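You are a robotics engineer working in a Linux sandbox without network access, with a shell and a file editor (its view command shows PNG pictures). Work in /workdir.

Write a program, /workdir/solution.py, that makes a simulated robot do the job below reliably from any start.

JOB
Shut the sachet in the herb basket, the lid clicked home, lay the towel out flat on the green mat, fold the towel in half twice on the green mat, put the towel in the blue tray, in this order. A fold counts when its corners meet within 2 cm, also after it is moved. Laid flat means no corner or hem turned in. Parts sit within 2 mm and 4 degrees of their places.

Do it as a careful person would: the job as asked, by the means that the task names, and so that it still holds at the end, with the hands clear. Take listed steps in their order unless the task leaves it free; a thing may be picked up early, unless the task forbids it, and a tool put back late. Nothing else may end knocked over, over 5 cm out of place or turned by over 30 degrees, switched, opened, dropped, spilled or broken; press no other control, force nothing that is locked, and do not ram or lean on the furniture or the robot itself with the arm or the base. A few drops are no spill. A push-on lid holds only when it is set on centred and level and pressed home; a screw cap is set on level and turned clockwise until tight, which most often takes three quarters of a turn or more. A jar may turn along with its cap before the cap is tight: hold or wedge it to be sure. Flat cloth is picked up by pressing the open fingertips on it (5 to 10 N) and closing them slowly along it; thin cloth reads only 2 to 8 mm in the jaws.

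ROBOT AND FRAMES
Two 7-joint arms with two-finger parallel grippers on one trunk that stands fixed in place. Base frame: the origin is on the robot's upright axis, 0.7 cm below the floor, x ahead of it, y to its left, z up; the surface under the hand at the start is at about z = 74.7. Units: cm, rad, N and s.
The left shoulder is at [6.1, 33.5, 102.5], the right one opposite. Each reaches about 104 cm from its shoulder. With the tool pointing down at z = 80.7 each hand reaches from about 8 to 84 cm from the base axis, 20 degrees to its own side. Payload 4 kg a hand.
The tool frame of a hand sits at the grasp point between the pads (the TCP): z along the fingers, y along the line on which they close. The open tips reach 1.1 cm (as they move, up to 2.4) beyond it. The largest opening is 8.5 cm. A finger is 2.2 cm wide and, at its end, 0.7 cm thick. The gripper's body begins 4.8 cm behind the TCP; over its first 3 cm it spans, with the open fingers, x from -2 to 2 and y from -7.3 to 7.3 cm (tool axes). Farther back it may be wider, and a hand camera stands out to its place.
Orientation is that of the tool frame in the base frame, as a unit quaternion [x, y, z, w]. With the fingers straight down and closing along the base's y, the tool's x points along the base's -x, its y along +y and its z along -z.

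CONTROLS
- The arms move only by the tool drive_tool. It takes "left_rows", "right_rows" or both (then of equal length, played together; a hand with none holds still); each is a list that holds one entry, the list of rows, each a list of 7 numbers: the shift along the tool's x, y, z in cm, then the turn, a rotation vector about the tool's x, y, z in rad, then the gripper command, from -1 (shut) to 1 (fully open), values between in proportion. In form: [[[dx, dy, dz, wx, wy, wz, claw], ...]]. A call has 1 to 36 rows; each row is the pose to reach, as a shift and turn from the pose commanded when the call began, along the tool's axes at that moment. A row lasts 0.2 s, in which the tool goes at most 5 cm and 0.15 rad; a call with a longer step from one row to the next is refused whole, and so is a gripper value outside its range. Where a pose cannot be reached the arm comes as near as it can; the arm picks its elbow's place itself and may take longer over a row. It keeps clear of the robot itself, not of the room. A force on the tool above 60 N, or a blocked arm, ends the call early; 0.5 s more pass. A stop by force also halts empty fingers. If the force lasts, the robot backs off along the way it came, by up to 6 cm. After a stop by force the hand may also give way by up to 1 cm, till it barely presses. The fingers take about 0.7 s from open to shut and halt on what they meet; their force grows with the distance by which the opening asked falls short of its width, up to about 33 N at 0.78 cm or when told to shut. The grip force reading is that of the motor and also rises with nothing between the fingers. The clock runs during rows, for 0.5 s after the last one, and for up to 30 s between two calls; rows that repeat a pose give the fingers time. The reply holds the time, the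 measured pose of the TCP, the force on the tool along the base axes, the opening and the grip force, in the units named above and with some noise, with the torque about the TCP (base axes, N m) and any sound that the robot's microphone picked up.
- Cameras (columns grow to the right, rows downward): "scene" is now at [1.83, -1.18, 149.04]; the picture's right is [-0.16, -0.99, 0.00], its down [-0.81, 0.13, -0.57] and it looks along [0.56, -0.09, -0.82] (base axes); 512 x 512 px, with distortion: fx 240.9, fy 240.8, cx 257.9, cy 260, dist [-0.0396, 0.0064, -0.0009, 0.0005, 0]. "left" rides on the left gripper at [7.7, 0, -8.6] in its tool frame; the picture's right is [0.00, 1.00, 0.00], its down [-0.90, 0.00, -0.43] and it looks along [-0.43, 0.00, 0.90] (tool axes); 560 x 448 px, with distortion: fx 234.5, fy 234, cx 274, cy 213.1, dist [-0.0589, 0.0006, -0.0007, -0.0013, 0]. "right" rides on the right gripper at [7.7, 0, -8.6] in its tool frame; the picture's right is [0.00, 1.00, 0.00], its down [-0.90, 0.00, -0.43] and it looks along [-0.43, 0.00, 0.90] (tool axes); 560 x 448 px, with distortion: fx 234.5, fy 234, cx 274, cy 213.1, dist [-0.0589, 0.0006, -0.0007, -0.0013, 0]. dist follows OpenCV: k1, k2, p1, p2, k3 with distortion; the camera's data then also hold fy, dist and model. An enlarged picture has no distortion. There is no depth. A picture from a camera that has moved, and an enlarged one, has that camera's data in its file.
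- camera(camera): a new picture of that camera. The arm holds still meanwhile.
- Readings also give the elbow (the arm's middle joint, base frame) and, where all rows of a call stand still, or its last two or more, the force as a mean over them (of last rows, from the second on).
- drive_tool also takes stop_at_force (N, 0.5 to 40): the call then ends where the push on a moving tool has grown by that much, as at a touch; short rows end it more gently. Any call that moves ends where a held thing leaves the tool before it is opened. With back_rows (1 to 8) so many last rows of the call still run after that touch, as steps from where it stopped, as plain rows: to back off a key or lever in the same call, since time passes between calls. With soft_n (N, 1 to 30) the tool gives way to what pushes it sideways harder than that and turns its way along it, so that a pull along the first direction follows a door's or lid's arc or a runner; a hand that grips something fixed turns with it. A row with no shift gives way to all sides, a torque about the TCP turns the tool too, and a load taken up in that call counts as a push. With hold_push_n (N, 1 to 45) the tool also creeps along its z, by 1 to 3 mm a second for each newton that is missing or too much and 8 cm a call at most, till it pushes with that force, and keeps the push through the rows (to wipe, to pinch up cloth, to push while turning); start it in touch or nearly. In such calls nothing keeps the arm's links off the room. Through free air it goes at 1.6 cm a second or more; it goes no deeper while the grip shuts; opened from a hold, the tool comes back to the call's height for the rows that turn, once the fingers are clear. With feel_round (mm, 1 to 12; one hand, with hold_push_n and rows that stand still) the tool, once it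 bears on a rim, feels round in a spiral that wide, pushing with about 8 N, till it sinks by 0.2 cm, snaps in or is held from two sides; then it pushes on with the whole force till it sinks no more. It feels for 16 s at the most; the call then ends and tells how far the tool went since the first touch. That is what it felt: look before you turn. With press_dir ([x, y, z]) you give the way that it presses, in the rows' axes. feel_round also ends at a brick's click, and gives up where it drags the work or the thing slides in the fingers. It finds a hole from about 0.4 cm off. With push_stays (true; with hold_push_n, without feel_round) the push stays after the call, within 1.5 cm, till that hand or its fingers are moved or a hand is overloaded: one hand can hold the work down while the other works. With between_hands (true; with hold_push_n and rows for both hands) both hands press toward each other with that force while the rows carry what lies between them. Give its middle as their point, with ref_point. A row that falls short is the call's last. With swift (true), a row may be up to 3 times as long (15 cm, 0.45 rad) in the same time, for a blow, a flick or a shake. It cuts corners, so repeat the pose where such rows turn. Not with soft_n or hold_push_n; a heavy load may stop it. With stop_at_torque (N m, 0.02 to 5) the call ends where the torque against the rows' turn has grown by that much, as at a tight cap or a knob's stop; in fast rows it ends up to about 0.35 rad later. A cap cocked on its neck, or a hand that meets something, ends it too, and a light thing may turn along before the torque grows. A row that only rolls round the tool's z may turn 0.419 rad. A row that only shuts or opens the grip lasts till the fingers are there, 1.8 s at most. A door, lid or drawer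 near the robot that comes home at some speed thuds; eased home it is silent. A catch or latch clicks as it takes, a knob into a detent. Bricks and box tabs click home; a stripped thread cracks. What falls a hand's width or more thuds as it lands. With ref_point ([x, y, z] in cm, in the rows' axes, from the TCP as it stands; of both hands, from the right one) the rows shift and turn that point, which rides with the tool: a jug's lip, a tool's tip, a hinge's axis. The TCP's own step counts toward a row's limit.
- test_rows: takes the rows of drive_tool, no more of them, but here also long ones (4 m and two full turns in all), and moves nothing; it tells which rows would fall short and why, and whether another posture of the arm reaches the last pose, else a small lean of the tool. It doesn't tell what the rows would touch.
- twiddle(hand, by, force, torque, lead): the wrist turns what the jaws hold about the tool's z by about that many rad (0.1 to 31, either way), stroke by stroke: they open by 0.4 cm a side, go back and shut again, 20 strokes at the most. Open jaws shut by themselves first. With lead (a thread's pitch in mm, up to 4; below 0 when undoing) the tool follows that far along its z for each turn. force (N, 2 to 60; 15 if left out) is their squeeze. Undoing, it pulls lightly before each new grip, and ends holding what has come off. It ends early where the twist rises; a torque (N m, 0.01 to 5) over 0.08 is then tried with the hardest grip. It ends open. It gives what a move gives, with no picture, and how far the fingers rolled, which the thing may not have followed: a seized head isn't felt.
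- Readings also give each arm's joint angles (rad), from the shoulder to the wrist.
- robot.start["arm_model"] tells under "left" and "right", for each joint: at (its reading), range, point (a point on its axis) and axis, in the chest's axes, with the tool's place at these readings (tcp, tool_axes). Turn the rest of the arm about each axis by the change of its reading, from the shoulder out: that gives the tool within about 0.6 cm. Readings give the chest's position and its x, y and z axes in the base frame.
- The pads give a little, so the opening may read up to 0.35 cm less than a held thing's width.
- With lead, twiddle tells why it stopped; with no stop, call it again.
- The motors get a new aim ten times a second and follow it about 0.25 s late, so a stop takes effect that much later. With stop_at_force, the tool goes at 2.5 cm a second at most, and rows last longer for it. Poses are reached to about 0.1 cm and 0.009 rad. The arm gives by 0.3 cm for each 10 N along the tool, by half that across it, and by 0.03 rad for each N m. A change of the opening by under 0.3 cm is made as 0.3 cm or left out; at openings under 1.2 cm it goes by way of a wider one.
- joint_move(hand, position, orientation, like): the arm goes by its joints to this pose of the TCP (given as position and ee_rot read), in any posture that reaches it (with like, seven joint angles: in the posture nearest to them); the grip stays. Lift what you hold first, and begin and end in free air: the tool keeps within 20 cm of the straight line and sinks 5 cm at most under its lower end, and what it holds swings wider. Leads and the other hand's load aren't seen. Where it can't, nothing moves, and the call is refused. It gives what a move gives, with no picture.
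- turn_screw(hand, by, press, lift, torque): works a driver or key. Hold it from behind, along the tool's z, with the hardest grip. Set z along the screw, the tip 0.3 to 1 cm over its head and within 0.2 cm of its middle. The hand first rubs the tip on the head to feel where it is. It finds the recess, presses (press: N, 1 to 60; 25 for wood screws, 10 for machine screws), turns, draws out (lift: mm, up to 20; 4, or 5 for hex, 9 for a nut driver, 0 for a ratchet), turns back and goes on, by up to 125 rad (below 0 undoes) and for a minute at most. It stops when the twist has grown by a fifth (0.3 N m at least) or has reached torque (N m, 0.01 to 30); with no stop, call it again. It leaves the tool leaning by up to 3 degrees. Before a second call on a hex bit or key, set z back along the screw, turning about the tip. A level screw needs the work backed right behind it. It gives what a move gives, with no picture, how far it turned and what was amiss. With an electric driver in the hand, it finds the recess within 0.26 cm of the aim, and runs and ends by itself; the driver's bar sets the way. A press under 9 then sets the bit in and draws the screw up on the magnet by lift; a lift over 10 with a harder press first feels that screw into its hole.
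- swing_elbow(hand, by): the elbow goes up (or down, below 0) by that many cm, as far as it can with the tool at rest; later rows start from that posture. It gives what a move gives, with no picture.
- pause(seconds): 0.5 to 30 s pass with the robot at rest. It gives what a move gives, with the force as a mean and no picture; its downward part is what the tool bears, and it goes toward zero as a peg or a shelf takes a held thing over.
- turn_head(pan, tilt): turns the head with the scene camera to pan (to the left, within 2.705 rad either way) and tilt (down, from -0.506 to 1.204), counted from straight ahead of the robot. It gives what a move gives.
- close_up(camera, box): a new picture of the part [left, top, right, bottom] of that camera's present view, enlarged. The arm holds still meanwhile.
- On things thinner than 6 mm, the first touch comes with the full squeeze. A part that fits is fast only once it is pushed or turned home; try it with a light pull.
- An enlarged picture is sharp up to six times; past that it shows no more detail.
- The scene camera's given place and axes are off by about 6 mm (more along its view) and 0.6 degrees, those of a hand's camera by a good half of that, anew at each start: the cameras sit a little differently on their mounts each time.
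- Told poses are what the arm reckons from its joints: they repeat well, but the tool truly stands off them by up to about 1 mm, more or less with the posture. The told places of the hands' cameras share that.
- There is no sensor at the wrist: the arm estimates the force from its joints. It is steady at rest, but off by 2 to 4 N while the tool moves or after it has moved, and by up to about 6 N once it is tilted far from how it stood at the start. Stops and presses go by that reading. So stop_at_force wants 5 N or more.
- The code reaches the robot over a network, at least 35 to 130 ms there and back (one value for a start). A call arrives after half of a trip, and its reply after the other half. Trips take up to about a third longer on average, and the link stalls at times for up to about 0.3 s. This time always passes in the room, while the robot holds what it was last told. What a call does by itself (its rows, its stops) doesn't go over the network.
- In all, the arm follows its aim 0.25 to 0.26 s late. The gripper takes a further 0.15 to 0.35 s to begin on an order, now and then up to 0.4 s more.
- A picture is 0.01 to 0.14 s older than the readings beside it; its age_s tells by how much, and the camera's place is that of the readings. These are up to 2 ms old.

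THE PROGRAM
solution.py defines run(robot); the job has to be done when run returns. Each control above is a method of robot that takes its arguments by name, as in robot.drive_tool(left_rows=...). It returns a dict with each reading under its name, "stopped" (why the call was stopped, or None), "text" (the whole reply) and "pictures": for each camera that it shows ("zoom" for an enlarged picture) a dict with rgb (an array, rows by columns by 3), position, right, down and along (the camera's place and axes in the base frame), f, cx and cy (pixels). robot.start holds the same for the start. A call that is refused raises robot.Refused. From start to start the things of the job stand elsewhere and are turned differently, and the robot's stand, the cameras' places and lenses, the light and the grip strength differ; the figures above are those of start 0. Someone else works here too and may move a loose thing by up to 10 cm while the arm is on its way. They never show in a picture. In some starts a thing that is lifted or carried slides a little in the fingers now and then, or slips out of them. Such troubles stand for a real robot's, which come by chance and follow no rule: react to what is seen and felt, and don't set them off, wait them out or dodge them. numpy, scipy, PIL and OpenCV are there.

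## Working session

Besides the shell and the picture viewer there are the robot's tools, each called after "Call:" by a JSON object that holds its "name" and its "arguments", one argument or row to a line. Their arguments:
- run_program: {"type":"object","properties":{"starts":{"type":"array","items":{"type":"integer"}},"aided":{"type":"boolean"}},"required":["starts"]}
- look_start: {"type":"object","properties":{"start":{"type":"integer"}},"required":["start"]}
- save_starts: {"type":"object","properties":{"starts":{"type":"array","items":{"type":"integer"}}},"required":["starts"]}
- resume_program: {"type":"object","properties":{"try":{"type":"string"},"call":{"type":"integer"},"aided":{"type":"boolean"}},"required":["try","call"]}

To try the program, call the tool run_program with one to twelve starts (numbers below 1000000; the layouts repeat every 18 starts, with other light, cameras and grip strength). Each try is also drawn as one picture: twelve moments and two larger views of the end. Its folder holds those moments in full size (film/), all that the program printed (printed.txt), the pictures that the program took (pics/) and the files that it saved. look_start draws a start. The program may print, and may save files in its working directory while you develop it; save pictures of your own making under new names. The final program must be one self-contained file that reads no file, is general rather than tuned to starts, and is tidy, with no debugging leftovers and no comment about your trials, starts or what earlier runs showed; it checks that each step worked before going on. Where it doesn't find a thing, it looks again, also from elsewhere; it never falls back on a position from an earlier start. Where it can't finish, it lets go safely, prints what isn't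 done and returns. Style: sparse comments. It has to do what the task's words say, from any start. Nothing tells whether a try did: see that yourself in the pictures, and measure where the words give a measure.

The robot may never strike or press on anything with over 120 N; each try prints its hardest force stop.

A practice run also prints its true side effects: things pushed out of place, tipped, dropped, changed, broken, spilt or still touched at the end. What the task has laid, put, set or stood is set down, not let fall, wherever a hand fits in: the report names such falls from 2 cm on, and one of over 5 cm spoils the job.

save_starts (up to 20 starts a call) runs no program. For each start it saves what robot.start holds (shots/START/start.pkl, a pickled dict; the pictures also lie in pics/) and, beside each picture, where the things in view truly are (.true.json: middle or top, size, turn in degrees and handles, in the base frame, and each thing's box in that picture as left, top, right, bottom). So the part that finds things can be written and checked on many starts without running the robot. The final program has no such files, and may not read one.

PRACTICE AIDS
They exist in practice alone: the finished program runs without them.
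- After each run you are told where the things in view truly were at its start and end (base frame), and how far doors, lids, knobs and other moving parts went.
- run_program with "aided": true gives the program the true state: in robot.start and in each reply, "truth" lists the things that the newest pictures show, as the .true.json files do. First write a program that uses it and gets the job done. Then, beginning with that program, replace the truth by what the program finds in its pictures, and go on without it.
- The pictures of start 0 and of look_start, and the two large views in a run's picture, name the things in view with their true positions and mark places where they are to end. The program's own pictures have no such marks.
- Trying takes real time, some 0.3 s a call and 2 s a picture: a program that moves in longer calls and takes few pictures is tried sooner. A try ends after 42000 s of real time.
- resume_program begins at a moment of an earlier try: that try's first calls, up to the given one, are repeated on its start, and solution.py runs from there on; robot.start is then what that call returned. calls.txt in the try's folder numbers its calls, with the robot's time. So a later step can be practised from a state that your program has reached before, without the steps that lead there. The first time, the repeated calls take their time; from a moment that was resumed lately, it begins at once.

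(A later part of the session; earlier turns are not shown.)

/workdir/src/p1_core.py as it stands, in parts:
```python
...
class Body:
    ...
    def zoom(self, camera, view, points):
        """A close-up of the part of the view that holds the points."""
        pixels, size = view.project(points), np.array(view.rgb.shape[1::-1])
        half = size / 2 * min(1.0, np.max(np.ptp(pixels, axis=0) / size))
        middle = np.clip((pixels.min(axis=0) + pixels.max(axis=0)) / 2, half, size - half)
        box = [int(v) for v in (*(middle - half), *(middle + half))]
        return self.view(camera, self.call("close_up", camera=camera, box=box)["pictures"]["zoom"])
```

```bash
cd /workdir; cat src/p4_towel.py
```

```text
Grip = collections.namedtuple("Grip", "corner edge yaw inset layers")


class TowelWork:
    """Spreads the towel, folds it twice and lays it in the tray."""

    SIZE = np.array([39.7, 29.6])
    HALF, QUARTER = np.array([40.3, 15.6]), np.array([21.3, 16.2])
    LAYER = 0.45
    CORNER_GAPS = {2: 2.0, 4: 1.8}  # by layers: the widest gap allowed, less where some corners are hidden
    BITES = {1: (3.0, 0.45), 2: (4.2, 0.8), 4: (6.6, 1.45)}  # by layers: how far in and how high a finger pins them

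    def __init__(self, bench):
        self.bench = bench
        self.site, self.out = self.choose_site()
        self.along = left_of(self.out)
        self.tried = []
        self.moves = []
        self.drift = np.zeros(2)
        self.rounds = iter(range(70))

    def choose_site(self):
        """Middle and outward axis of a place for the flat towel: on the mat, off the tray, within reach."""
        mat, tray = self.bench.mat, self.bench.tray_outline()

        def merit(x, y, turn):
            middle = np.array([x, y])
            far_left, near_left, near_right, far_right = box = rectangle(middle, towards(turn), self.SIZE[::-1])
            room = min(*(min(depth_in(mat, p), -depth_in(tray, p) - 2) for p in box),
                       *(-depth_in(box, p) - 2 for p in tray))
            wrists = {"left": (far_left + [5, 0], near_left, near_right + [5, -10]), "right": (far_right, middle)}
            spans = np.array([norm(p - shoulder(hand)[:2]) for hand in SIDE for p in wrists[hand]])
            margins = np.r_[(room - 3.5) / 1.5, (71 - spans) / 1.5, (spans - 30) / 3]
            return -np.exp(-margins).sum() - turn ** 2

        x, y, turn = max(itertools.product(range(42, 66), range(-10, 40, 2), np.arange(-0.4, 0.41, 0.1)),
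                         key=lambda option: merit(*option))
        return np.array([x, y], float), towards(turn)

    def spot(self, out, along, height):
        return at(self.site - self.drift + self.out * out + self.along * along, self.bench.z + height)

    def survey(self, height=LAYER):
        bench = self.bench
        bench.park()
        z = bench.z + height
        for view in bench.scene_views(self.site):
            outline = find_towel(view, z, bench.mat)
            if outline is not None:
                around = [at(p + 5 * d, z) for p in outline[::10] for d in COMPASS[::12]]
                outline = find_towel(bench.zoom("scene", view, around), z, bench.mat)
            if outline is not None:
                return outline
        raise Trouble("the towel isn't to be seen")

    def corner_near(self, hand, grip):
        """The grip's corner as the hand's camera sees it."""
        view, z, place = self.bench.look(hand), self.bench.z + self.LAYER, grip.corner.place
        outline = find_towel(view, z, self.bench.mat)
        fingers = view.project(self.bench.tips(hand))[1]
        corners = [c for c in ([] if outline is None else corners_of(outline))
                   if norm(c.place - place) < 6 and 12 < view.project(at(c.place, z))[1] < fingers - 22]
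        if not corners:
            raise Trouble("the towel isn't where it was")
        corner = min(corners, key=lambda c: c.flaw + norm(c.place - place) / 2)
        return corner if grip.layers == 1 else outermost(outline, corner, grip.edge)

    def pin_of(self, grip):
        """Where the inner finger pins the cloth, and the way in from the edge."""
        inward = way_in(grip.corner, grip.edge)
        inset = max(grip.inset, 2.4 / np.tan(np.clip(grip.corner.angle, 0.7, 1.5)))
        return grip.corner.place + inset * grip.edge + self.BITES[grip.layers][0] * inward, inward

    def sweep(self, hand, grip):
        """Poses in which one fingertip rests on the cloth while the other sweeps its edge in along the ground."""
        (pin, inward), (depth, height) = self.pin_of(grip), self.BITES[grip.layers]
        pin = at(pin, self.bench.ground(pin) + height)
        sideways = least_lean(hand, [pin, pin + UP * 6], grip.yaw, inward * 0.2, level=True) - inward * 0.2
        poses = []
        for opening in np.arange(depth + 1.2, height + 0.75, -0.4):
            lean = sideways + inward * np.arcsin(height / (opening + 0.7))
            q = tips_at(pin + UP * 1.1 * np.sin(norm(sideways)), grip.yaw, lean, opening)
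            closing = tool_axes(q)[:, 1]
            poses.append(moved(q, -closing * np.copysign(opening / 2, closing[:2] @ inward)))
        return poses

    def best_grip(self, hand, corner, edge, turn, inset):
        """The grip at a corner that leaves room for a later turn, and its ease."""
        def room(grip):
            poses = self.sweep(hand, grip)
            after = 2.2 - abs(grip.yaw + turn - heading(outward(hand, self.spot(0, 18 * SIDE[hand], 0))))
            reach = min(ease(hand, moved(poses[0], UP * 4)), ease(hand, poses[-1]), 0.55 - norm(poses[0][4:6]))
            before = 2.25 - abs(grip.yaw - heading(outward(hand, corner.place)))
            return min(reach, before, after, 0.05) - 0.01 * (towards(grip.yaw) @ edge)

        grip = max((Grip(corner, edge, heading(edge) + k * PI, inset, 1) for k in (-1, 0, 1)), key=room)
        return grip, room(grip)

    def lookout(self, hand, place, yaw):
        return over_view(reaching(hand, at(place - 6 * towards(yaw), self.bench.z + 9), yaw, opening=5), place)

    def inspect(self, grips):
        """The grips with their corners as seen from straight above."""
        for _ in range(3):
            self.bench.move({hand: [self.lookout(hand, grip.corner.place, grip.yaw)] for hand, grip in grips.items()})
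            seen = {hand: grip._replace(corner=self.corner_near(hand, grip)) for hand, grip in grips.items()}
            if all(norm(seen[hand].corner.place - grips[hand].corner.place) < 2.5 for hand in grips):
                return seen
            grips = seen
        raise Trouble("the towel's corner isn't clear")

    def take(self, grips):
        bench = self.bench
        sweeps = {hand: self.sweep(hand, grip) for hand, grip in grips.items()}
        bench.move({hand: [moved(poses[0], UP * h) for h in (6, 2.5)] for hand, poses in sweeps.items()})
        for hand, poses in sweeps.items():
            bench.go(hand, moved(poses[0], -UP * 0.4), step=0.4, stop_at_force=6)
            level = bench.position(hand)[2] - poses[0][2] - 0.1
            sweeps[hand] = [moved(q, UP * level) for q in poses]
        bench.drive(sweeps)
        bench.grip(0, *grips)
        self.check_hold(grips)

    def check_hold(self, grips):
        if any(self.bench.opening(hand) < 0.18 * grip.layers for hand, grip in grips.items()):
            raise Trouble("the towel isn't in the fingers")

    def carry(self, grips, ways, turn=0.0, lean=(0, 0)):
        self.bench.move({hand: [reaching(hand, p, grips[hand].yaw + turn, lean) for p in way]
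                         for hand, way in ways.items()}, step=3)
        self.check_hold(grips)

    def release(self, hands, away):
        bench = self.bench
        bench.grip(5, *hands)
        poses = {hand: bench.pose(hand) for hand in hands}
        bench.move({hand: [reaching(hand, bench.tips(hand) + at(away, 2.5), q[3], q[4:6], 5)]
                    for hand, q in poses.items()}, step=1.5)

    def staleness(self, corner):
        return 1.5 * sum(norm(corner.place - place) < 3 for place in self.tried)

    def free_corners(self, outline):
        """The corners that can be pinched without catching the tray's wall."""
        return [c for c in corners_of(outline) if depth_in(self.bench.tray_outline(2), c.place) < 0
                and depth_in(self.bench.tray_outline(3), c.place + 3 * c.inward) < 0]

    def fetch(self, outline):
        """Pinches the towel well away from its edges, the tray's wall and the basket, and brings it to the site."""
        bench = self.bench
        places = ((a + b) / 2 for a, b in itertools.combinations(outline[::15], 2))
        place = max(places, key=lambda p: min(depth_in(outline, p), abs(depth_in(bench.tray_outline(), p)) - 3,
                                              norm(p - bench.basket[:2]) - 8))
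        hand = min(SIDE, key=lambda hand: norm(place - shoulder(hand)[:2]))
        yaw = heading(outward(hand, place))
        lean = least_lean(hand, [at(place, bench.z + h) for h in (0, 14)], yaw)
        bench.go(hand, *(tips_at(at(place, bench.z + h), yaw, lean, 6) for h in (14, 6)))
        bench.go(hand, tips_at(at(place, bench.z), yaw, lean, 6), step=0.4, stop_at_force=7)
        bench.drive({hand: [tips_at(bench.tips(hand), yaw, lean, opening) for opening in np.arange(5.6, 1.3, -0.4)]})
        bench.grip(0, hand)
        grips = {hand: Grip(None, None, yaw, 0, 1)}
        self.moves, self.tried = [], []
        self.carry(grips, {hand: [at(place, bench.z + h) for h in (20, 40)]})
        self.carry(grips, {hand: [self.spot(0, -12, 40), self.spot(0, 4, 3)]})
        self.release(grips, self.along * 2)

    def drag_out(self, outline):
        """Hangs the towel from one corner and draws it out over the mat, which leaves another corner at its tail."""
        middle = outline.mean(axis=0)
        drawn = {("drag",): self.along, ("drag", "diagonal"): self.out}.get(tuple(self.moves))
        options = []
        for corner, hand in itertools.product(self.free_corners(outline), SIDE):
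            offset = middle - corner.place
            prominence = min(norm(offset), 15) if drawn is None else offset @ drawn
            cost = corner.flaw - prominence / 8 + self.staleness(corner) + 2 * (hand == "right")
            turns = wrap(heading(-self.along) - heading(corner.inward)) + 2 * PI * np.arange(-1, 2)
            for edge, turn in itertools.product(edges_of(corner), turns):
                grip, room = self.best_grip(hand, corner, edge, turn, 1.9)
                options.append((cost + abs(turn) / 20 - 20 * min(room, 0) - room, hand, grip, turn))
        _, hand, grip, turn = min(options, key=lambda option: option[0])
        self.tried.append(grip.corner.place)
        grips = self.inspect({hand: grip})
        self.take(grips)
        self.moves = []
        self.carry(grips, {hand: [at((grip.corner.place + middle) / 2, self.bench.z + 25)]})
        first, last = (-19, min(28, 15 + depth_in(self.bench.mat, self.spot(3, 20, 0)))) if hand == "left" else (-12, 6)
        way = [self.spot(9 - 8 * u, first + (last - first) * u, h) for u, h in ((0, 51), (0.2, 43), (0.55, 22), (1, 1.2))]
        for part in (way[:1], way[1:]):
            self.carry(grips, {hand: part}, turn)
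        self.release(grips, self.along * 2)
        self.moves, self.tried = ["drag"], []

    def pairs(self, outline):
        """Pairs of corners that span a long edge or a diagonal, with their cost."""
        corners = [c for c in self.free_corners(outline) if c.angle < 2.2 and c.flaw < 2.5]
        edge_tries = 5 if area(outline) > 0.75 * self.SIZE.prod() else 2
        for a, b in itertools.permutations(corners, 2):
            gap, way = norm(b.place - a.place), unit(b.place - a.place)
            across = (outline - a.place) @ left_of(way)
            if across.max() < -across.min():
                continue
            cost = a.flaw + b.flaw + self.staleness(a) + self.staleness(b)
            askew = np.arccos(np.clip([edges_of(a)[0] @ way, -edges_of(b)[1] @ way], -1, 1))
            if (-5.5 < gap - self.SIZE[0] < 2 and across.max() > 20
                    and min(4 * askew + [a.flaw, b.flaw]) < 1.8 and askew.max() < 0.85):
                if self.moves.count("edge") < edge_tries:
                    yield cost - across.min() / 8 + abs(gap - self.SIZE[0]) / 3, a, b, "edge"
            elif -7.5 < gap - norm(self.SIZE) < 4 and self.moves == ["drag"]:
                yield cost + 4 + abs(gap - norm(self.SIZE)) / 8, a, b, "diagonal"

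    def pair_grips(self, left, right, span):
        """Both hands' grips and the turn that brings them side by side; None if out of reach."""
        line = unit(left.place - right.place)
        turn = wrap(heading(self.along) - heading(line))
        grips = {}
        for hand, corner in (("left", left), ("right", right)):
            # A diagonal is held beside its corners, so that they stay clear of the crease.
            offset = -1.9 * SIDE[hand] * line if span == "edge" else corner.flanks[int(hand == "left")]
            grips[hand], room = self.best_grip(hand, corner, unit(offset), turn, norm(offset))
            if room < -0.04 or line[1] < -0.1:
                return None
        return grips, turn

    def lay_out(self, grips, turn, span, middle):
        """Hangs the towel between both hands and draws it out over the site."""
        self.tried += [grip.corner.place for grip in grips.values()]
        grips = self.inspect(grips)
        self.take(grips)
        self.moves.append(span)
        left, right = (grip.corner.place for grip in grips.values())
        held = {hand: self.bench.tips(hand) for hand in SIDE}
        slack = (self.SIZE[0] if span == "edge" else norm(self.SIZE)) - norm(left - right)
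        half = (norm(held["left"] - held["right"]) + np.clip(slack, -1, 3)) / 2
        self.carry(grips, {hand: [p + UP * 22] for hand, p in held.items()})
        side = np.copysign(1, (middle - left) @ left_of(right - left)) if span == "edge" else -1
        profile = {"edge": ((20, 31), (13, 24), (-2, 10), (-12, 0.9)),
                   "diagonal": ((19, 37), (19, 31), (6, 25), (-6, 10), (-16, 0.9))}[span]
        self.carry(grips, {hand: [self.spot(side * out, half * SIDE[hand], h) for out, h in profile] for hand in SIDE}, turn)
        self.release(grips, -side * self.out)
        self.tried = [self.spot(-side * 14.5, (half + 2) * SIDE[hand], 0)[:2] for hand in SIDE] if span == "edge" else []

    def spread(self, outline):
        if not self.free_corners(outline):
            return self.fetch(outline)
        for cost, a, b, span in sorted(self.pairs(outline), key=lambda pair: pair[0]):
            plan = self.pair_grips(a, b, span) or self.pair_grips(b, a, span)
            if cost < 8 and plan:
                return self.lay_out(*plan, span, outline.mean(axis=0))
        return self.drag_out(outline)

    def flat_edges(self, outline):
        """Grips at the near and the far edge if the towel lies flat on the mat within reach, else None."""
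        quad = quadrilateral(outline, self.SIZE)
        if quad is None or any(c.flaw > 1.3 for c in quad):
            return None
        plans = [self.pair_grips(*pair, "edge") for pair in (quad[:2], quad[:1:-1])]
        if not all(plans) or abs(plans[0][1]) > 0.35 or any(depth_in(self.bench.mat, c.place) < 1 for c in quad):
            if "edge" in self.moves:
                self.drift = np.clip(self.drift + 0.7 * (outline.mean(axis=0) - self.site), -3, 3)
            return None
        near, far = (self.inspect(grips) for grips, _ in plans)
        corners = [grip.corner for grip in (near["left"], near["right"], far["right"], far["left"])]
        lengths = [norm(a.place - b.place) for a, b in zip(corners, corners[1:] + corners[:1])]
        return (near, far) if abs(lengths - np.tile(self.SIZE, 2)).max() < 1.3 else None

    def lay_flat(self):
        for _ in self.rounds:
            try:
                outline = self.survey()
                edges = self.flat_edges(outline)
                if edges:
                    self.moves, self.tried = [], []
                    return edges
                self.spread(outline)
            except Trouble as trouble:
                print(f"{trouble}; trying again")
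                self.recover()
        raise Trouble("the towel won't lie flat")

    def fold(self, grips, targets, way, top, height, tilt):
        """Carries the held corners over in an arc and lays them on the targets."""
        bench = self.bench
        ways = {hand: [] for hand in grips}
        for (hand, grip), k in itertools.product(grips.items(), range(1, 9)):
            start, held = bench.pose(hand), bench.tips(hand)[:2]
            offset = held - grip.corner.place
            end = targets[hand] + offset - 2 * (offset @ way) * way
            u = (1 - np.cos(PI * k / 8)) / 4 + k / 16
            rise = 0.5 + (height - 0.5) * u + top * abs(np.sin(PI * k / 8)) ** 0.8
            lean = start[4:6] * max(0, 1 - k / 4) - way * tilt * max(0, k - 2) / 6
            ways[hand].append(reaching(hand, at(held + (end - held) * u, bench.z + rise), start[3], lean))
        bench.move(ways, step=3)
        self.check_hold(grips)

    def fold_lengthwise(self, near, far):
        along = unit(sum(SIDE[hand] * grip.corner.place for grips in (near, far) for hand, grip in grips.items()))
        way = left_of(along)
        skew = np.mean([far[hand].corner.place - near[hand].corner.place for hand in SIDE], axis=0) @ along
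        self.take(far)
        # The upper layer gains length on the inside of the next fold, so it starts a little back.
        targets = {hand: near[hand].corner.place + (skew / 2 - back) * along - short * way
                   for hand, back, short in (("left", 1.3, 0.5), ("right", 0.45, 0.05))}
        self.fold(far, targets, way, 9, 1.8, 0.35)
        self.release(far, way)

    def folded_corners(self, size, height, spare_width):
        outline = self.survey(height)
        quad = quadrilateral(outline, size)
        if quad is None or bounding_box(outline)[2][1] > size[1] + spare_width:
            raise Trouble("the towel isn't folded evenly")
        return quad

    def check_corners(self, hand, corner, layers):
        """Measures how far apart the layers' corners lie."""
        bench = self.bench
        z = bench.ground(corner.place) + layers * self.LAYER + 0.4
        ahead = heading(outward(hand, corner.place))
        yaw = ahead + wrap(heading(left_of(corner.inward)) - ahead, PI)
        around = [at(corner.place + 3 * corner.inward + 6 * d, z) for d in COMPASS]
        views = []
        for aside in (0, 6, 11):
            bench.go(hand, self.lookout(hand, corner.place - aside * corner.inward, yaw))
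            views.append(bench.zoom(hand, bench.look(hand), around))
        places = layer_corners(views[0], views[1:], corner, z, bench.mat)
        if any(norm(a - b) > self.CORNER_GAPS[layers] for a, b in itertools.combinations(places, 2)):
            raise Trouble("the towel's corners don't meet")

    def short_ends(self):
        near_left, near_right, _, _ = self.folded_corners(self.HALF, 0.8, 0.65)
        out = left_of(unit(near_right.place - near_left.place))
        grips = self.inspect({hand: Grip(corner, out, heading(out), 5.5, 2)
                              for hand, corner in zip(SIDE, (near_left, near_right))})
        for hand, grip in grips.items():
            self.check_corners(hand, grip.corner, 2)
        return grips.values()

    def fold_across(self, grip, target):
        way = unit(target.corner.place - grip.corner.place)
        self.bench.park("right")
        self.take({"left": grip})
        # The upper layers creep forward when the stack is pinched, so they land a little short.
        self.fold({"left": grip}, {"left": target.corner.place - 0.5 * way}, way, 13, 2.8, 0.5)
        self.release(["left"], 6 * way)

    def square_up(self, hand, corner, edge):
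        """Taps the layers that stand out at the open end back into line with the others."""
        bench, way = self.bench, -left_of(edge)
        ahead = heading(outward(hand, corner.place))
        yaw = ahead + wrap(heading(way) - ahead, PI)
        corner = self.inspect({hand: Grip(corner, edge, yaw, 0, 4)})[hand].corner
        above, ready, beside, home = (
            reaching(hand, at(corner.place + 1.1 * edge + s * way, bench.ground(corner.place) + h), yaw)
            for s, h in ((2.3, 9), (2.3, 4.5), (2.3, 0.6), (-0.5, 0.6)))
        bench.grip(0, hand)
        bench.go(hand, above, ready)
        bench.go(hand, beside, step=0.5, stop_at_force=8)
        if bench.position(hand)[2] < beside[2] + 0.3:
            bench.go(hand, home, beside, step=0.5, stop_at_force=10)
        bench.go(hand, above)
        return corner

    def tray_plans(self, grip):
        """For each way along the tray that the towel can be drawn out: its merit, the turn and where the fingers end."""
        bench = self.bench
        inward = self.pin_of(grip)[1]

        def room(middle, way):
            track = rectangle(middle - 1.2 * way, way, self.QUARTER + [5.6, 0])
            walls = min(depth_in(bench.tray_outline(-0.5), p) for p in track)
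            return min(walls, -depth_in(track, bench.basket) - 2.8, 2.5) - norm(middle - bench.tray) / 8

        spots = [bench.tray + a * bench.tray_axis + b * left_of(bench.tray_axis)
                 for a in np.arange(-7, 7.1, 0.25) for b in range(-3, 4)]
        for way in (bench.tray_axis, -bench.tray_axis):
            middle = max(spots, key=lambda p: room(p, way))
            turn = wrap(heading(-way) - heading(inward))
            end = (middle + (self.QUARTER[0] / 2 - self.BITES[4][0]) * way
                   + (grip.inset - self.QUARTER[1] / 2) * towards(heading(grip.edge) + turn))
            reach = min(ease("right", reaching("right", at(end - 18 * way, bench.z + 25), grip.yaw + turn)),
                        ease("right", tips_at(at(end + 3 * way, bench.z + 4), grip.yaw + turn)))
            yield room(middle, way) + 5 * min(reach, 0.08) - abs(turn) / 2, turn, end, way

    def open_end(self):
        near_left, corner, _, _ = self.folded_corners(self.QUARTER, 1.5, 1.8)
        self.bench.inspect_tray("right")
        out = left_of(unit(corner.place - near_left.place))
        corner = self.square_up("right", corner, out)
        self.check_corners("right", corner, 4)
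        return self.inspect({"right": Grip(corner, out, heading(out), 5.5, 4)})

    def put_away(self, grips):
        bench, hand = self.bench, "right"
        _, turn, end, way = max(self.tray_plans(grips[hand]), key=lambda plan: plan[0])
        pin, inward = self.pin_of(grips[hand])
        self.take(grips)
        thickness = bench.opening(hand)
        if thickness < 1.6 - 0.012 * bench.state[hand + "_gripper_force"]:
            raise Trouble("the fingers missed a layer of the towel")
        self.carry(grips, {hand: [at(pin + s * inward, bench.z + h) for s, h in ((2, 9), (8, 17), (8, 25))]},
                   lean=0.4 * inward)
        profile = ((18, 25), (18, 17), (13, 13), (6, 7.5), (0, 3.2), (-0.7, 2.0))
        self.carry(grips, {hand: [at(end - s * way, bench.z + h) for s, h in profile]}, turn)
        if bench.opening(hand) < thickness - 0.45:
            raise Trouble("a layer of the towel slipped out")
        # One finger stays on the towel while the other lets its end spread out, then slides it clear of the wall.
        q = bench.pose(hand)
        wide = self.BITES[4][0] + 1
        steps = [(min(opening, wide), 0) for opening in range(2, 11)] + [(wide, back) for back in (0.8, 1.6, 2.4)]
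        bench.drive({hand: [tips_at(at(end + way * (opening / 2 - back), bench.z + 2.0), q[3], q[4:6], opening)
                            for opening, back in steps]})
        with contextlib.suppress(Trouble):
            bench.go(hand, moved(bench.pose(hand), UP * 7))
        return end + self.BITES[4][0] * way - grips[hand].inset * towards(heading(grips[hand].edge) + turn)

    def check_tray(self, open_corner):
        outline = self.survey(2.0)
        if min(depth_in(self.bench.tray_outline(), p) for p in outline) < -2:
            raise Trouble("the towel isn't in the tray")
        *_, size = box = bounding_box(outline)
        if abs(size - self.QUARTER).max() > 2.5 or area(outline) < 0.87 * size.prod():
            raise Trouble("the towel didn't stay folded")
        place, a, b, _ = sorted(rectangle(*box), key=lambda p: norm(p - open_corner))
        self.check_corners("right", Corner(place, unit(unit(a - place) + unit(b - place)), PI / 2, 0, None), 4)

    def recover(self):
        """Lowers a held towel onto the mat, lets go and brings the arms back to their usual posture."""
        bench = self.bench
        ways = {}
        for hand in SIDE:
            tips, yaw = bench.tips(hand), bench.pose(hand)[3]
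            over_tray = depth_in(bench.tray_outline(3), tips) > 0
            place, top = (self.spot(0, -8, 0), max(tips[2], bench.z + 25)) if over_tray else (tips, tips[2])
            if bench.asked[hand] == 0 and bench.opening(hand) > 0.15 and top > bench.z + 6:
                ways[hand] = [reaching(hand, p, yaw) for p in (at(tips, top), at(place, top), at(place, bench.z + 5))]
        if ways:
            with contextlib.suppress(Trouble):
                bench.move(ways, step=3)
        bench.grip(5, *SIDE)
        bench.park()

    def attempt(self):
        self.fold_lengthwise(*self.lay_flat())
        self.fold_across(*persist(self.short_ends, self.recover, 2))
        self.check_tray(self.put_away(persist(self.open_end, self.recover, 2)))

    def run(self):
        persist(self.attempt, self.recover, 8)
```

View /workdir/pics/m.png

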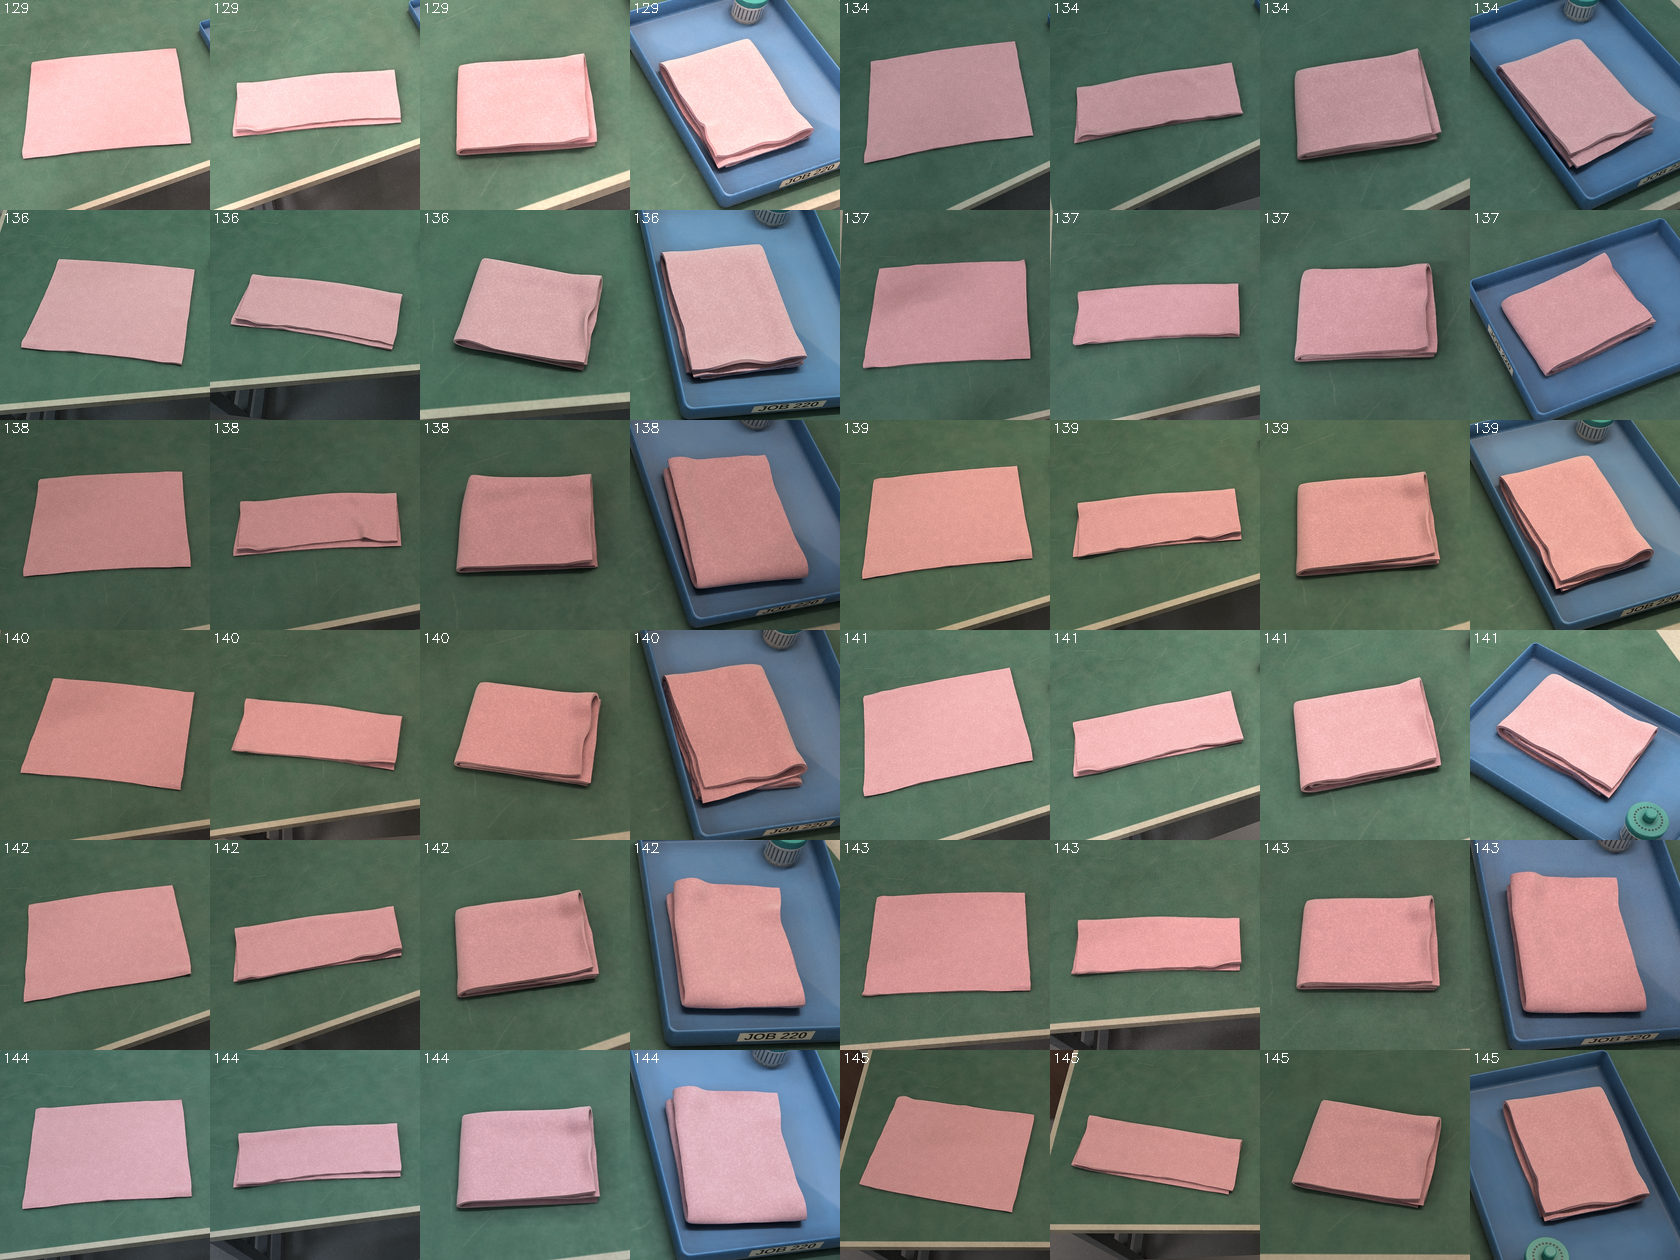

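```bash
cd /workdir; ls runs/076_start143; cat runs/076_start143/printed.txt; head -5 runs/076_start143/calls.txt; grep -n -i "refus" runs/076_start143/calls.txt | head; echo; cat runs/076_start145/printed.txt; cat src/p3_basket.py
```

```text
calls.txt
film
film.png
pics
printed.txt
solution.py
the towel isn't in the fingers; trying again
the towel isn't in the fingers; trying again
drive_tool was refused: row 1 steps farther than a row can; nothing moved; trying again
1 7.4 s joint_move
2 14.4 s joint_move
3 14.4 s camera
4 18.6 s drive_tool
5 22.0 s drive_tool

a move ended early: out of reach; trying again
a move ended early: out of reach; trying again
a move ended early: stopped in row 31 (right hand): the held thing left the tool; the commanded pose is now the measured one; trying again


class Bench(Body):
    """The robot with what it knows of the mat and the tray."""

    def __init__(self, robot):
        super().__init__(robot)
        self.z = 74.5  # a guess until the mat has been felt
        self.mat = self.tray = self.tray_axis = self.basket = None
        self.postures = {}

    def rest_pose(self, hand):
        return pose([33, 50 * SIDE[hand], 104], 0.3 * SIDE[hand])

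    def park(self, *hands):
        ways = {}
        for hand in hands or SIDE:
            now, rest = self.pose(hand), self.rest_pose(hand)
            if norm(now[:3] - rest[:3]) > 2:
                rise = max(0.0, self.z + 15 - now[2])
                ways[hand] = [reaching(hand, self.tips(hand) + UP * rise, now[3], now[4:6], now[6]), rest]
        if ways:
            with contextlib.suppress(Trouble):
                self.move(ways)
        for hand in ways:
            if abs(self.joints(hand) - self.postures.get(hand, 0)).max() > 0.6:
                self.home(hand)

    def home(self, hand):
        q = self.rest_pose(hand)
        self.call("joint_move", hand=hand, position=q[:3].tolist(), like=[-0.5 * SIDE[hand], 0.2, 0, 1.7, 0, 1.2, 0],
                  orientation=Rotation.from_matrix(tool_axes(q)).as_quat().tolist())
        self.postures.setdefault(hand, self.joints(hand))

    def scene_views(self, target):
        """The head camera's view, then others turned about the target."""
        yield self.look("scene")
        for pan in (0, 0.3, -0.3):
            self.call("turn_head", pan=heading(target) + pan, tilt=0.96)
            yield self.look("scene")

    def find_bench(self):
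        for view in self.scene_views((60, -10)):
            self.mat = find_mat(view, self.z)
            tray = None if self.mat is None else find_tray(view, self.z, self.mat)
            if tray is not None:
                self.tray, self.tray_axis = tray
                return view
        raise Trouble("the mat and the tray are not to be seen")

    def tray_outline(self, margin=0.0):
        return rectangle(self.tray, self.tray_axis, TRAY_SIZE + 2 * margin)

    def ground(self, p):
        return self.z + TRAY_FLOOR * (depth_in(self.tray_outline(), p) > 0)

    def inspect_tray(self, hand):
        """Takes a closer look at the tray and at the shut basket in it."""
        self.find_bench()
        yaw = heading(outward(hand, self.tray))
        q = reaching(hand, at(self.tray, self.z + 36), yaw, opening=WIDE)
        self.go(hand, q)
        view = self.look(hand)
        self.tray, self.tray_axis = find_tray(view, self.z, self.mat) or (self.tray, self.tray_axis)
        lid = find_part(view, "lid", self.z + TRAY_FLOOR + LID_SEAT, self.basket, 12, 0.5)
        self.basket = self.basket if lid is None else lid

    def bare_spot(self, hand, view):
        xs, ys = np.arange(15, 95.0), np.arange(-70, 70.0)
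        grid = np.stack([*np.meshgrid(xs, ys), np.full((len(ys), len(xs)), self.z)], -1)
        bare = cv2.remap(np.uint8(colours(view.rgb)["mat"]), np.float32(view.project(grid)), None, cv2.INTER_NEAREST)
        room = ndimage.distance_transform_edt(np.pad(cv2.medianBlur(bare, 3), 1))[1:-1, 1:-1]
        away = np.linalg.norm(grid[..., :2] - shoulder(hand)[:2], axis=-1)
        score = np.where((away > 35) & (away < 76), np.minimum(room, 10) - away / 30, -9)
        return grid.reshape(-1, 3)[np.argmax(score), :2]

    def calibrate(self, hand):
        """Feels the mat's height and finds how the hand's camera sits on its mount."""
        spot = self.bare_spot(hand, self.find_bench())
        yaw = heading(outward(hand, spot))
        lean = least_lean(hand, [at(spot, self.z), at(spot, self.z + 12)], yaw)
        self.go(hand, *(tips_at(at(spot, self.z + h), yaw, lean) for h in (12, 2.5)))
        if not self.go(hand, tips_at(at(spot, self.z - 3.5), yaw, lean), step=0.25, stop_at_force=7):
            raise Trouble("the mat wasn't felt")
        self.z = self.tips(hand)[2] - 1.1 * np.sin(norm(lean))
        above = moved(self.pose(hand), UP * 1.0, opening=WIDE)
        self.drive({hand: [moved(above, opening=0), above]})
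        fingers = self.position(hand) + finger_outline(self.opening(hand)) @ self.axes(hand).T
        around = fingers + np.array(list(itertools.product((-0.8, 0.8), repeat=3)))[:, None]
        offset = camera_offset(self.zoom(hand, self.look(hand), around.reshape(-1, 3)), fingers)
        if offset is None:
            raise Trouble("the fingertips weren't made out")
        self.mount_error[hand] = self.axes(hand).T @ offset

    def get_ready(self):
        for hand in SIDE:
            persist(lambda: self.home(hand), lambda: self.home(OTHER[hand]), 2)
        for hand in SIDE:
            persist(lambda: self.calibrate(hand), self.park, 3)
            self.park(hand)


class BasketWork:
    """The right hand puts the sachet into the basket and presses the lid on."""

    HAND = "right"
    GRIPS = {"sachet": (2.2, 3.15), "lid": (1.45, 1.6)}  # the fingertips' height over the foot, the width held

    def __init__(self, bench):
        self.bench = bench
        self.floor = bench.z + TRAY_FLOOR
        self.places = {}
        self.yaw, self.lean = 0.0, np.zeros(2)
        self.view = self.put_back = None

    def over(self, xy, height, opening):
        return tips_at(at(xy, self.floor + height), self.yaw, self.lean, opening)

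    def overviews(self):
        bench, hand = self.bench, self.HAND
        bench.park()
        view = bench.find_bench()
        yield bench.zoom("scene", view, [at(p, bench.z + 2) for p in bench.tray_outline(7)])
        for turn in (0, 1.2, -1.2):
            yaw = heading(outward(hand, bench.tray)) + turn
            bench.go(hand, reaching(hand, at(bench.tray, bench.z + 28), yaw, opening=WIDE))
            yield bench.look(hand)

    def survey(self, *names):
        for view in self.overviews():
            for name in set(names) - set(self.places):
                foot = find_part(view, name, self.floor, self.bench.tray, 32, 0.5)
                if foot is not None:
                    self.places[name] = foot
            if set(names) <= set(self.places):
                break
        else:
            raise Trouble("not found: " + ", ".join(set(names) - set(self.places)))
        middle = np.mean(list(self.places.values()), axis=0)[:2]
        ahead = heading(outward(self.HAND, middle))
        self.yaw = ahead + np.clip(wrap(heading(middle - self.bench.tray) - ahead), -1.8, 1.8)
        self.lean = least_lean(self.HAND, [p + UP * h for p in self.places.values() for h in (1, 10)], self.yaw)

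    def inspect(self, name, height=9.0, opening=WIDE):
        """Looks down on a part from close by, following it if it has been moved."""
        aim = self.places.pop(name)
        for _ in range(3):
            self.bench.go(self.HAND, over_view(self.over(aim, height, opening), aim))
            self.view = self.bench.look(self.HAND)
            foot = find_part(self.view, name, self.floor, aim, 14, 0.2, any_height=True)
            if foot is None:
                break
            if norm(foot[:2] - aim[:2]) < 1.6:
                self.places[name] = foot
                return foot
            aim = foot
        raise Trouble(f"the {name} isn't where it was")

    def locate(self, name):
        if name in self.places:
            with contextlib.suppress(Trouble):
                return self.inspect(name)
        self.survey(name)
        return self.inspect(name)

    def take(self, name):
        bench, hand = self.bench, self.HAND
        height, width = self.GRIPS[name]
        foot = self.locate(name)
        level = bench.ground(foot) - self.floor
        if name == "lid" and foot[2] > self.floor + 2.5:
            level = LID_SEAT + 0.5
        grasp = moved(self.over(foot, level + height, width), opening=width + 2.2)
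        bench.go(hand, moved(grasp, UP * 5), moved(grasp, UP * 2))
        if bench.go(hand, grasp, step=0.5, stop_at_force=10) and bench.position(hand)[2] > grasp[2] + 0.5:
            raise Trouble(f"the fingers met something on their way to the {name}")
        self.put_back = grasp
        bench.grip(0, hand)
        if abs(bench.opening(hand) - width) > 0.6:
            raise Trouble(f"the {name} isn't in the fingers")
        bench.go(hand, self.over(foot, height + max(BASKET_HEIGHT + 0.4, level + 1.5), 0), step=2.5)

    def bring_over_basket(self, name):
        height = self.GRIPS[name][0] + BASKET_HEIGHT
        basket = self.inspect("basket", height + 0.6, 0)
        self.bench.go(self.HAND, self.over(basket - 4.5 * at(towards(self.yaw), 0), height + 1.2, 0),
                      self.over(basket, height + 1.2, 0), step=2.5)
        return basket

    def sachet_is_in(self):
        basket = self.locate("basket")
        u, v = self.view.project([at(basket[:2] + p, self.floor + 3.6) for p in COMPASS]).astype(int).T
        return colours(self.view.rgb)["olive"][v, u].mean() > 0.6

    def insert_sachet(self):
        bench, hand = self.bench, self.HAND
        if self.sachet_is_in():
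            return
        self.take("sachet")
        low = self.over(self.bring_over_basket("sachet"), BASKET_HEIGHT + 0.05, 0)
        if bench.go(hand, low, step=0.4, stop_at_force=7) and bench.position(hand)[2] > low[2] + 1.2:
            raise Trouble("the sachet didn't go into the basket")
        self.let_go(5.0)
        if not self.sachet_is_in():
            raise Trouble("the sachet isn't in the basket")

    def shut_lid(self):
        bench, hand = self.bench, self.HAND
        if "basket" not in self.places:
            self.locate("basket")
        self.take("lid")
        home = self.over(self.bring_over_basket("lid"), LID_SEAT + self.GRIPS["lid"][0], 0)
        bench.go(hand, moved(home, -UP * 0.8), step=0.25, stop_at_force=7)
        presses = [{"hold_push_n": 22}, {"hold_push_n": 35, "feel_round": 4}, {"hold_push_n": 45}]
        on_rim = bench.position(hand)[2] > home[2] + 0.45
        for press in presses[int(on_rim):]:
            if bench.heard("snap", "click") or bench.opening(hand) < 1:
                break
            bench.drive({hand: [bench.pose(hand)] * 8}, press_dir=(-bench.axes(hand)[2]).tolist(), **press)
        if not bench.heard("snap", "click"):
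            raise Trouble("the lid didn't click")
        bench.basket = self.places["basket"]
        with contextlib.suppress(Trouble):
            self.let_go(4.0)

    def let_go(self, opening):
        bench, hand = self.bench, self.HAND
        self.put_back = None
        bench.grip(opening, hand)
        bench.go(hand, self.over(bench.tips(hand), 9, opening))

    def recover(self):
        """Lifts the hand and sets a held part back where it stood."""
        bench, hand = self.bench, self.HAND
        bench.go(hand, moved(bench.pose(hand), UP * max(0.0, self.floor + 8 - bench.tips(hand)[2])))
        if self.put_back is not None and bench.asked[hand] == 0 and bench.opening(hand) > 1.0:
            place = moved(self.put_back, opening=0)
            bench.go(hand, moved(place, UP * (bench.position(hand)[2] - place[2])))
            bench.go(hand, place, step=0.5, stop_at_force=7)
            self.let_go(bench.opening(hand) + 2)

    def run(self):
        with contextlib.suppress(Trouble):
            self.survey("sachet", "basket", "lid")
        persist(self.insert_sachet, self.recover, 6)
        persist(self.shut_lid, self.recover, 6)
```

```bash
cd /workdir; cat dev/util.py | head -60; ls runs/076_start145/pics/*.png | xargs -n1 basename | tr '\n' ' '; echo; awk '{printf "%s:%s ", $1,$4}' runs/076_start145/calls.txt | sed 's/drive_tool/d/g; s/camera/c/g; s/close_up/z/g'
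```

```text
import json,pickle,glob,sys,os,numpy as np,cv2
from PIL import Image
np.set_printoptions(precision=2,suppress=True,linewidth=200)
def lib():
    g={}
    exec('\n'.join(open(f).read() for f in sorted(glob.glob('/workdir/src/p*.py'))),g)
    return g
def truth(k):
    T={}
    for f in glob.glob(f'/workdir/shots/{k}/pics/*.true.json'):
        for t in json.load(open(f))['things']: T[t['name']]=t
    return T
def start(k): return pickle.load(open(f'/workdir/shots/{k}/start.pkl','rb'))
def loadpic(f):
    j=json.load(open(f[:-4]+'.json')); j['rgb']=np.array(Image.open(f).convert('RGB')); return j
def grid(ims,cols,out='/workdir/pics/m.png',scale=1):
    h=max(i.shape[0] for i in ims); w=max(i.shape[1] for i in ims); rows=-(-len(ims)//cols)
    M=np.zeros((h*rows,w*cols,3),np.uint8)
    for k,i in enumerate(ims): M[k//cols*h:k//cols*h+i.shape[0],k%cols*w:k%cols*w+i.shape[1]]=i
    if scale!=1: M=cv2.resize(M,None,fx=scale,fy=scale,interpolation=cv2.INTER_AREA)
    Image.fromarray(M).save(out)
def toolpose(v):
    a=np.radians(25.5); r,d,l=v.axes
    x=-np.sin(a)*l-np.cos(a)*d; z=np.cos(a)*l-np.sin(a)*d
    R=np.array([x,r,z]).T
    return v.origin-R@[7.7,0,-8.6],R
000_left.png 000_right.png 000_scene.png 005_scene.png 010_left.png 011_zoom.png 014_scene.png 019_right.png 020_zoom.png 023_scene.png 024_zoom.png 026_right.png 028_right.png 036_right.png 043_right.png 045_right.png 053_right.png 063_scene.png 064_zoom.png 067_left.png 082_scene.png 083_zoom.png 085_left.png 100_scene.png 101_zoom.png 103_left.png 117_scene.png 118_zoom.png 120_left.png 133_scene.png 134_zoom.png 136_left.png 137_right.png 150_scene.png 151_zoom.png 153_left.png 166_scene.png 167_zoom.png 169_left.png 182_scene.png 183_zoom.png 185_left.png 198_scene.png 199_zoom.png 201_left.png 213_scene.png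 214_zoom.png 216_left.png 228_scene.png 229_zoom.png 231_left.png 232_right.png 234_left.png 235_right.png 246_scene.png 247_zoom.png 249_left.png 250_right.png 252_left.png 253_right.png 266_scene.png 267_zoom.png 269_left.png 270_right.png 282_scene.png 283_zoom.png 285_left.png 286_right.png 288_left.png 289_right.png 300_scene.png 301_zoom.png 303_left.png 304_right.png 306_left.png 307_zoom.png 309_left.png 310_zoom.png 312_left.png 313_zoom.png 315_right.png 316_zoom.png 318_right.png 319_zoom.png 321_right.png 322_zoom.png 333_scene.png 334_zoom.png 335_scene.png 337_right.png 339_right.png 346_right.png 347_zoom.png 349_right.png 350_zoom.png 352_right.png 353_zoom.png 355_right.png 367_scene.png 368_zoom.png 370_right.png 371_zoom.png 373_right.png 374_zoom.png 376_right.png 377_zoom.png 
1:joint_move 2:joint_move 3:c 4:d 5:d 6:d 7:c 8:z 9:d 10:c 11:d 12:d 13:d 14:c 15:z 16:d 17:c 18:z 19:d 20:c 21:d 22:c 23:d 24:d 25:d 26:d 27:d 28:c 29:d 30:d 31:d 32:d 33:d 34:c 35:d 36:c 37:d 38:d 39:d 40:d 41:d 42:c 43:d 44:d 45:d 46:d 47:d 48:d 49:d 50:c 51:z 52:d 53:c 54:d 55:d 56:d 57:d 58:d 59:d 60:d 61:d 62:d 63:d 64:c 65:z 66:d 67:c 68:d 69:d 70:d 71:d 72:d 73:d 74:d 75:d 76:d 77:d 78:c 79:z 80:d 81:c 82:d 83:d 84:d 85:d 86:d 87:d 88:d 89:d 90:d 91:d 92:c 93:z 94:d 95:c 96:d 97:d 98:d 99:d 100:d 101:d 102:d 103:d 104:d 105:d 106:c 107:z 108:d 109:c 110:c 111:d 112:d 113:d 114:d 115:d 116:d 117:d 118:d 119:d 120:d 121:c 122:z 123:d 124:c 125:d 126:d 127:d 128:d 129:d 130:d 131:d 132:d 133:d 134:d 135:c 136:z 137:d 138:c 139:d 140:d 141:d 142:d 143:d 144:d 145:d 146:d 147:d 148:d 149:joint_move 150:c 151:z 152:d 153:c 154:d 155:d 156:d 157:d 158:d 159:d 160:d 161:d 162:d 163:d 164:joint_move 165:c 166:z 167:d 168:c 169:d 170:d 171:d 172:d 173:d 174:d 175:d 176:d 177:d 178:d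 179:c 180:z 181:d 182:c 183:d 184:d 185:d 186:d 187:d 188:d 189:d 190:d 191:d 192:d 193:c 194:z 195:d 196:c 197:c 198:d 199:c 200:c 201:d 202:d 203:d 204:d 205:d 206:d 207:d 208:d 209:d 210:c 211:z 212:d 213:c 214:c 215:d 216:c 217:c 218:d 219:d 220:d 221:d 222:d 223:d 224:d 225:d 226:d 227:d 228:joint_move 229:c 230:z 231:d 232:c 233:c 234:d 235:d 236:d 237:d 238:d 239:d 240:d 241:d 242:d 243:d 244:c 245:z 246:d 247:c 248:c 249:d 250:c 251:c 252:d 253:d 254:d 255:d 256:d 257:d 258:d 259:d 260:d 261:c 262:z 263:d 264:c 265:c 266:d 267:c 268:z 269:d 270:c 271:z 272:d 273:c 274:z 275:d 276:c 277:z 278:d 279:c 280:z 281:d 282:c 283:z 284:d 285:d 286:d 287:d 288:d 289:d 290:d 291:d 292:d 293:c 294:z 295:c 296:d 297:c 298:d 299:c 300:d 301:d 302:d 303:d 304:d 305:d 306:c 307:z 308:d 309:c 310:z 311:d 312:c 313:z 314:d 315:c 316:d 317:d 318:d 319:d 320:d 321:d 322:d 323:d 324:d 325:joint_move 326:c 327:z 328:d 329:c 330:z 331:d 332:c 333:z 334:d 335:c 336:z 337:d 
```

```bash
cd /workdir; ls runs/076_start143/pics/*.png | xargs -n1 basename | sed 's/.png//' | tr '\n' ' '; echo; awk '{printf "%s:%s ", $1,$4}' runs/076_start143/calls.txt | sed 's/drive_tool/d/g; s/camera/c/g; s/close_up/z/g'
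```

```text
000_left 000_right 000_scene 005_scene 010_left 011_zoom 014_scene 019_right 020_zoom 023_scene 024_zoom 026_right 028_right 031_right 033_right 040_right 047_right 049_right 052_right 059_right 069_scene 070_zoom 073_left 087_scene 088_zoom 090_left 104_scene 105_zoom 107_left 108_right 110_left 111_right 121_scene 122_zoom 124_left 125_right 135_scene 136_zoom 138_left 151_scene 152_zoom 154_left 167_scene 168_zoom 170_left 183_scene 184_zoom 186_left 199_scene 200_zoom 202_left 214_scene 215_zoom 217_left 229_scene 230_zoom 232_left 233_right 245_scene 246_zoom 248_left 260_scene 261_zoom 263_left 264_right 276_scene 277_zoom 279_left 280_right 292_scene 293_zoom 295_left 296_right 298_left 299_right 314_scene 315_zoom 317_left 328_scene 329_zoom 331_left 343_scene 344_zoom 346_left 347_right 358_scene 359_zoom 361_left 362_right 374_scene 375_zoom 377_left 378_right 380_left 381_right 392_scene 393_zoom 395_left 396_right 398_left 399_zoom 401_left 402_zoom 404_left 405_zoom 407_right 408_zoom 410_right 411_zoom 413_right 414_zoom 426_scene 427_zoom 428_scene 430_right 432_right 439_right 440_zoom 442_right 443_zoom 445_right 446_zoom 448_right 459_scene 460_zoom 462_right 463_zoom 465_right 466_zoom 468_right 469_zoom 
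1:joint_move 2:joint_move 3:c 4:d 5:d 6:d 7:c 8:z 9:d 10:c 11:d 12:d 13:d 14:c 15:z 16:d 17:c 18:z 19:d 20:c 21:d 22:c 23:d 24:c 25:d 26:c 27:d 28:d 29:d 30:d 31:d 32:c 33:d 34:d 35:d 36:d 37:d 38:c 39:d 40:c 41:d 42:c 43:d 44:d 45:d 46:d 47:d 48:c 49:d 50:d 51:d 52:d 53:d 54:d 55:d 56:c 57:z 58:d 59:c 60:d 61:d 62:d 63:d 64:d 65:d 66:d 67:d 68:d 69:d 70:c 71:z 72:d 73:c 74:d 75:d 76:d 77:d 78:d 79:d 80:d 81:d 82:d 83:d 84:c 85:z 86:d 87:c 88:c 89:d 90:c 91:c 92:d 93:d 94:d 95:d 96:d 97:d 98:d 99:c 100:z 101:d 102:c 103:c 104:d 105:d 106:d 107:d 108:d 109:d 110:d 111:c 112:z 113:d 114:c 115:d 116:d 117:d 118:d 119:d 120:d 121:d 122:d 123:d 124:d 125:c 126:z 127:d 128:c 129:d 130:d 131:d 132:d 133:d 134:d 135:d 136:d 137:d 138:d 139:c 140:z 141:d 142:c 143:d 144:d 145:d 146:d 147:d 148:d 149:d 150:d 151:d 152:d 153:c 154:z 155:d 156:c 157:d 158:d 159:d 160:d 161:d 162:d 163:d 164:d 165:d 166:d 167:c 168:z 169:d 170:c 171:d 172:d 173:d 174:d 175:d 176:d 177:d 178:d 179:d 180:d 181:c 182:z 183:d 184:c 185:d 186:d 187:d 188:d 189:d 190:d 191:d 192:d 193:d 194:d 195:c 196:z 197:d 198:c 199:c 200:d 201:d 202:d 203:d 204:d 205:d 206:d 207:d 208:d 209:d 210:c 211:z 212:d 213:c 214:d 215:d 216:d 217:d 218:d 219:d 220:d 221:d 222:d 223:d 224:c 225:z 226:d 227:c 228:c 229:d 230:d 231:d 232:d 233:d 234:d 235:d 236:d 237:d 238:d 239:c 240:z 241:d 242:c 243:c 244:d 245:d 246:d 247:d 248:d 249:d 250:d 251:d 252:d 253:d 254:c 255:z 256:d 257:c 258:c 259:d 260:c 261:c 262:d 263:d 264:d 265:d 266:d 267:d 268:d 269:d 270:d 271:d 272:joint_move 273:joint_move 274:c 275:z 276:d 277:c 278:d 279:d 280:d 281:d 282:d 283:d 284:d 285:d 286:d 287:d 288:c 289:z 290:d 291:c 292:d 293:d 294:d 295:d 296:d 297:d 298:d 299:d 300:d 301:d 302:c 303:z 304:d 305:c 306:c 307:d 308:d 309:d 310:d 311:d 312:d 313:d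 314:d 315:d 316:d 317:c 318:z 319:d 320:c 321:c 322:d 323:d 324:d 325:d 326:d 327:d 328:d 329:d 330:d 331:d 332:joint_move 333:c 334:z 335:d 336:c 337:c 338:d 339:c 340:c 341:d 342:d 343:d 344:d 345:d 346:d 347:d 348:d 349:d 350:joint_move 351:c 352:z 353:d 354:c 355:c 356:d 357:c 358:z 359:d 360:c 361:z 362:d 363:c 364:z 365:d 366:c 367:z 368:d 369:c 370:z 371:d 372:c 373:z 374:d 375:joint_move 376:d 377:d 378:d 379:d 380:d 381:d 382:d 383:d 384:c 385:z 386:c 387:d 388:c 389:d 390:c 391:d 392:d 393:d 394:d 395:d 396:d 397:c 398:z 399:d 400:c 401:z 402:d 403:c 404:z 405:d 406:c 407:d 408:d 409:d 410:d 411:d 412:d 413:d 414:d 415:d 416:c 417:z 418:d 419:c 420:z 421:d 422:c 423:z 424:d 425:c 426:z 427:d 
```

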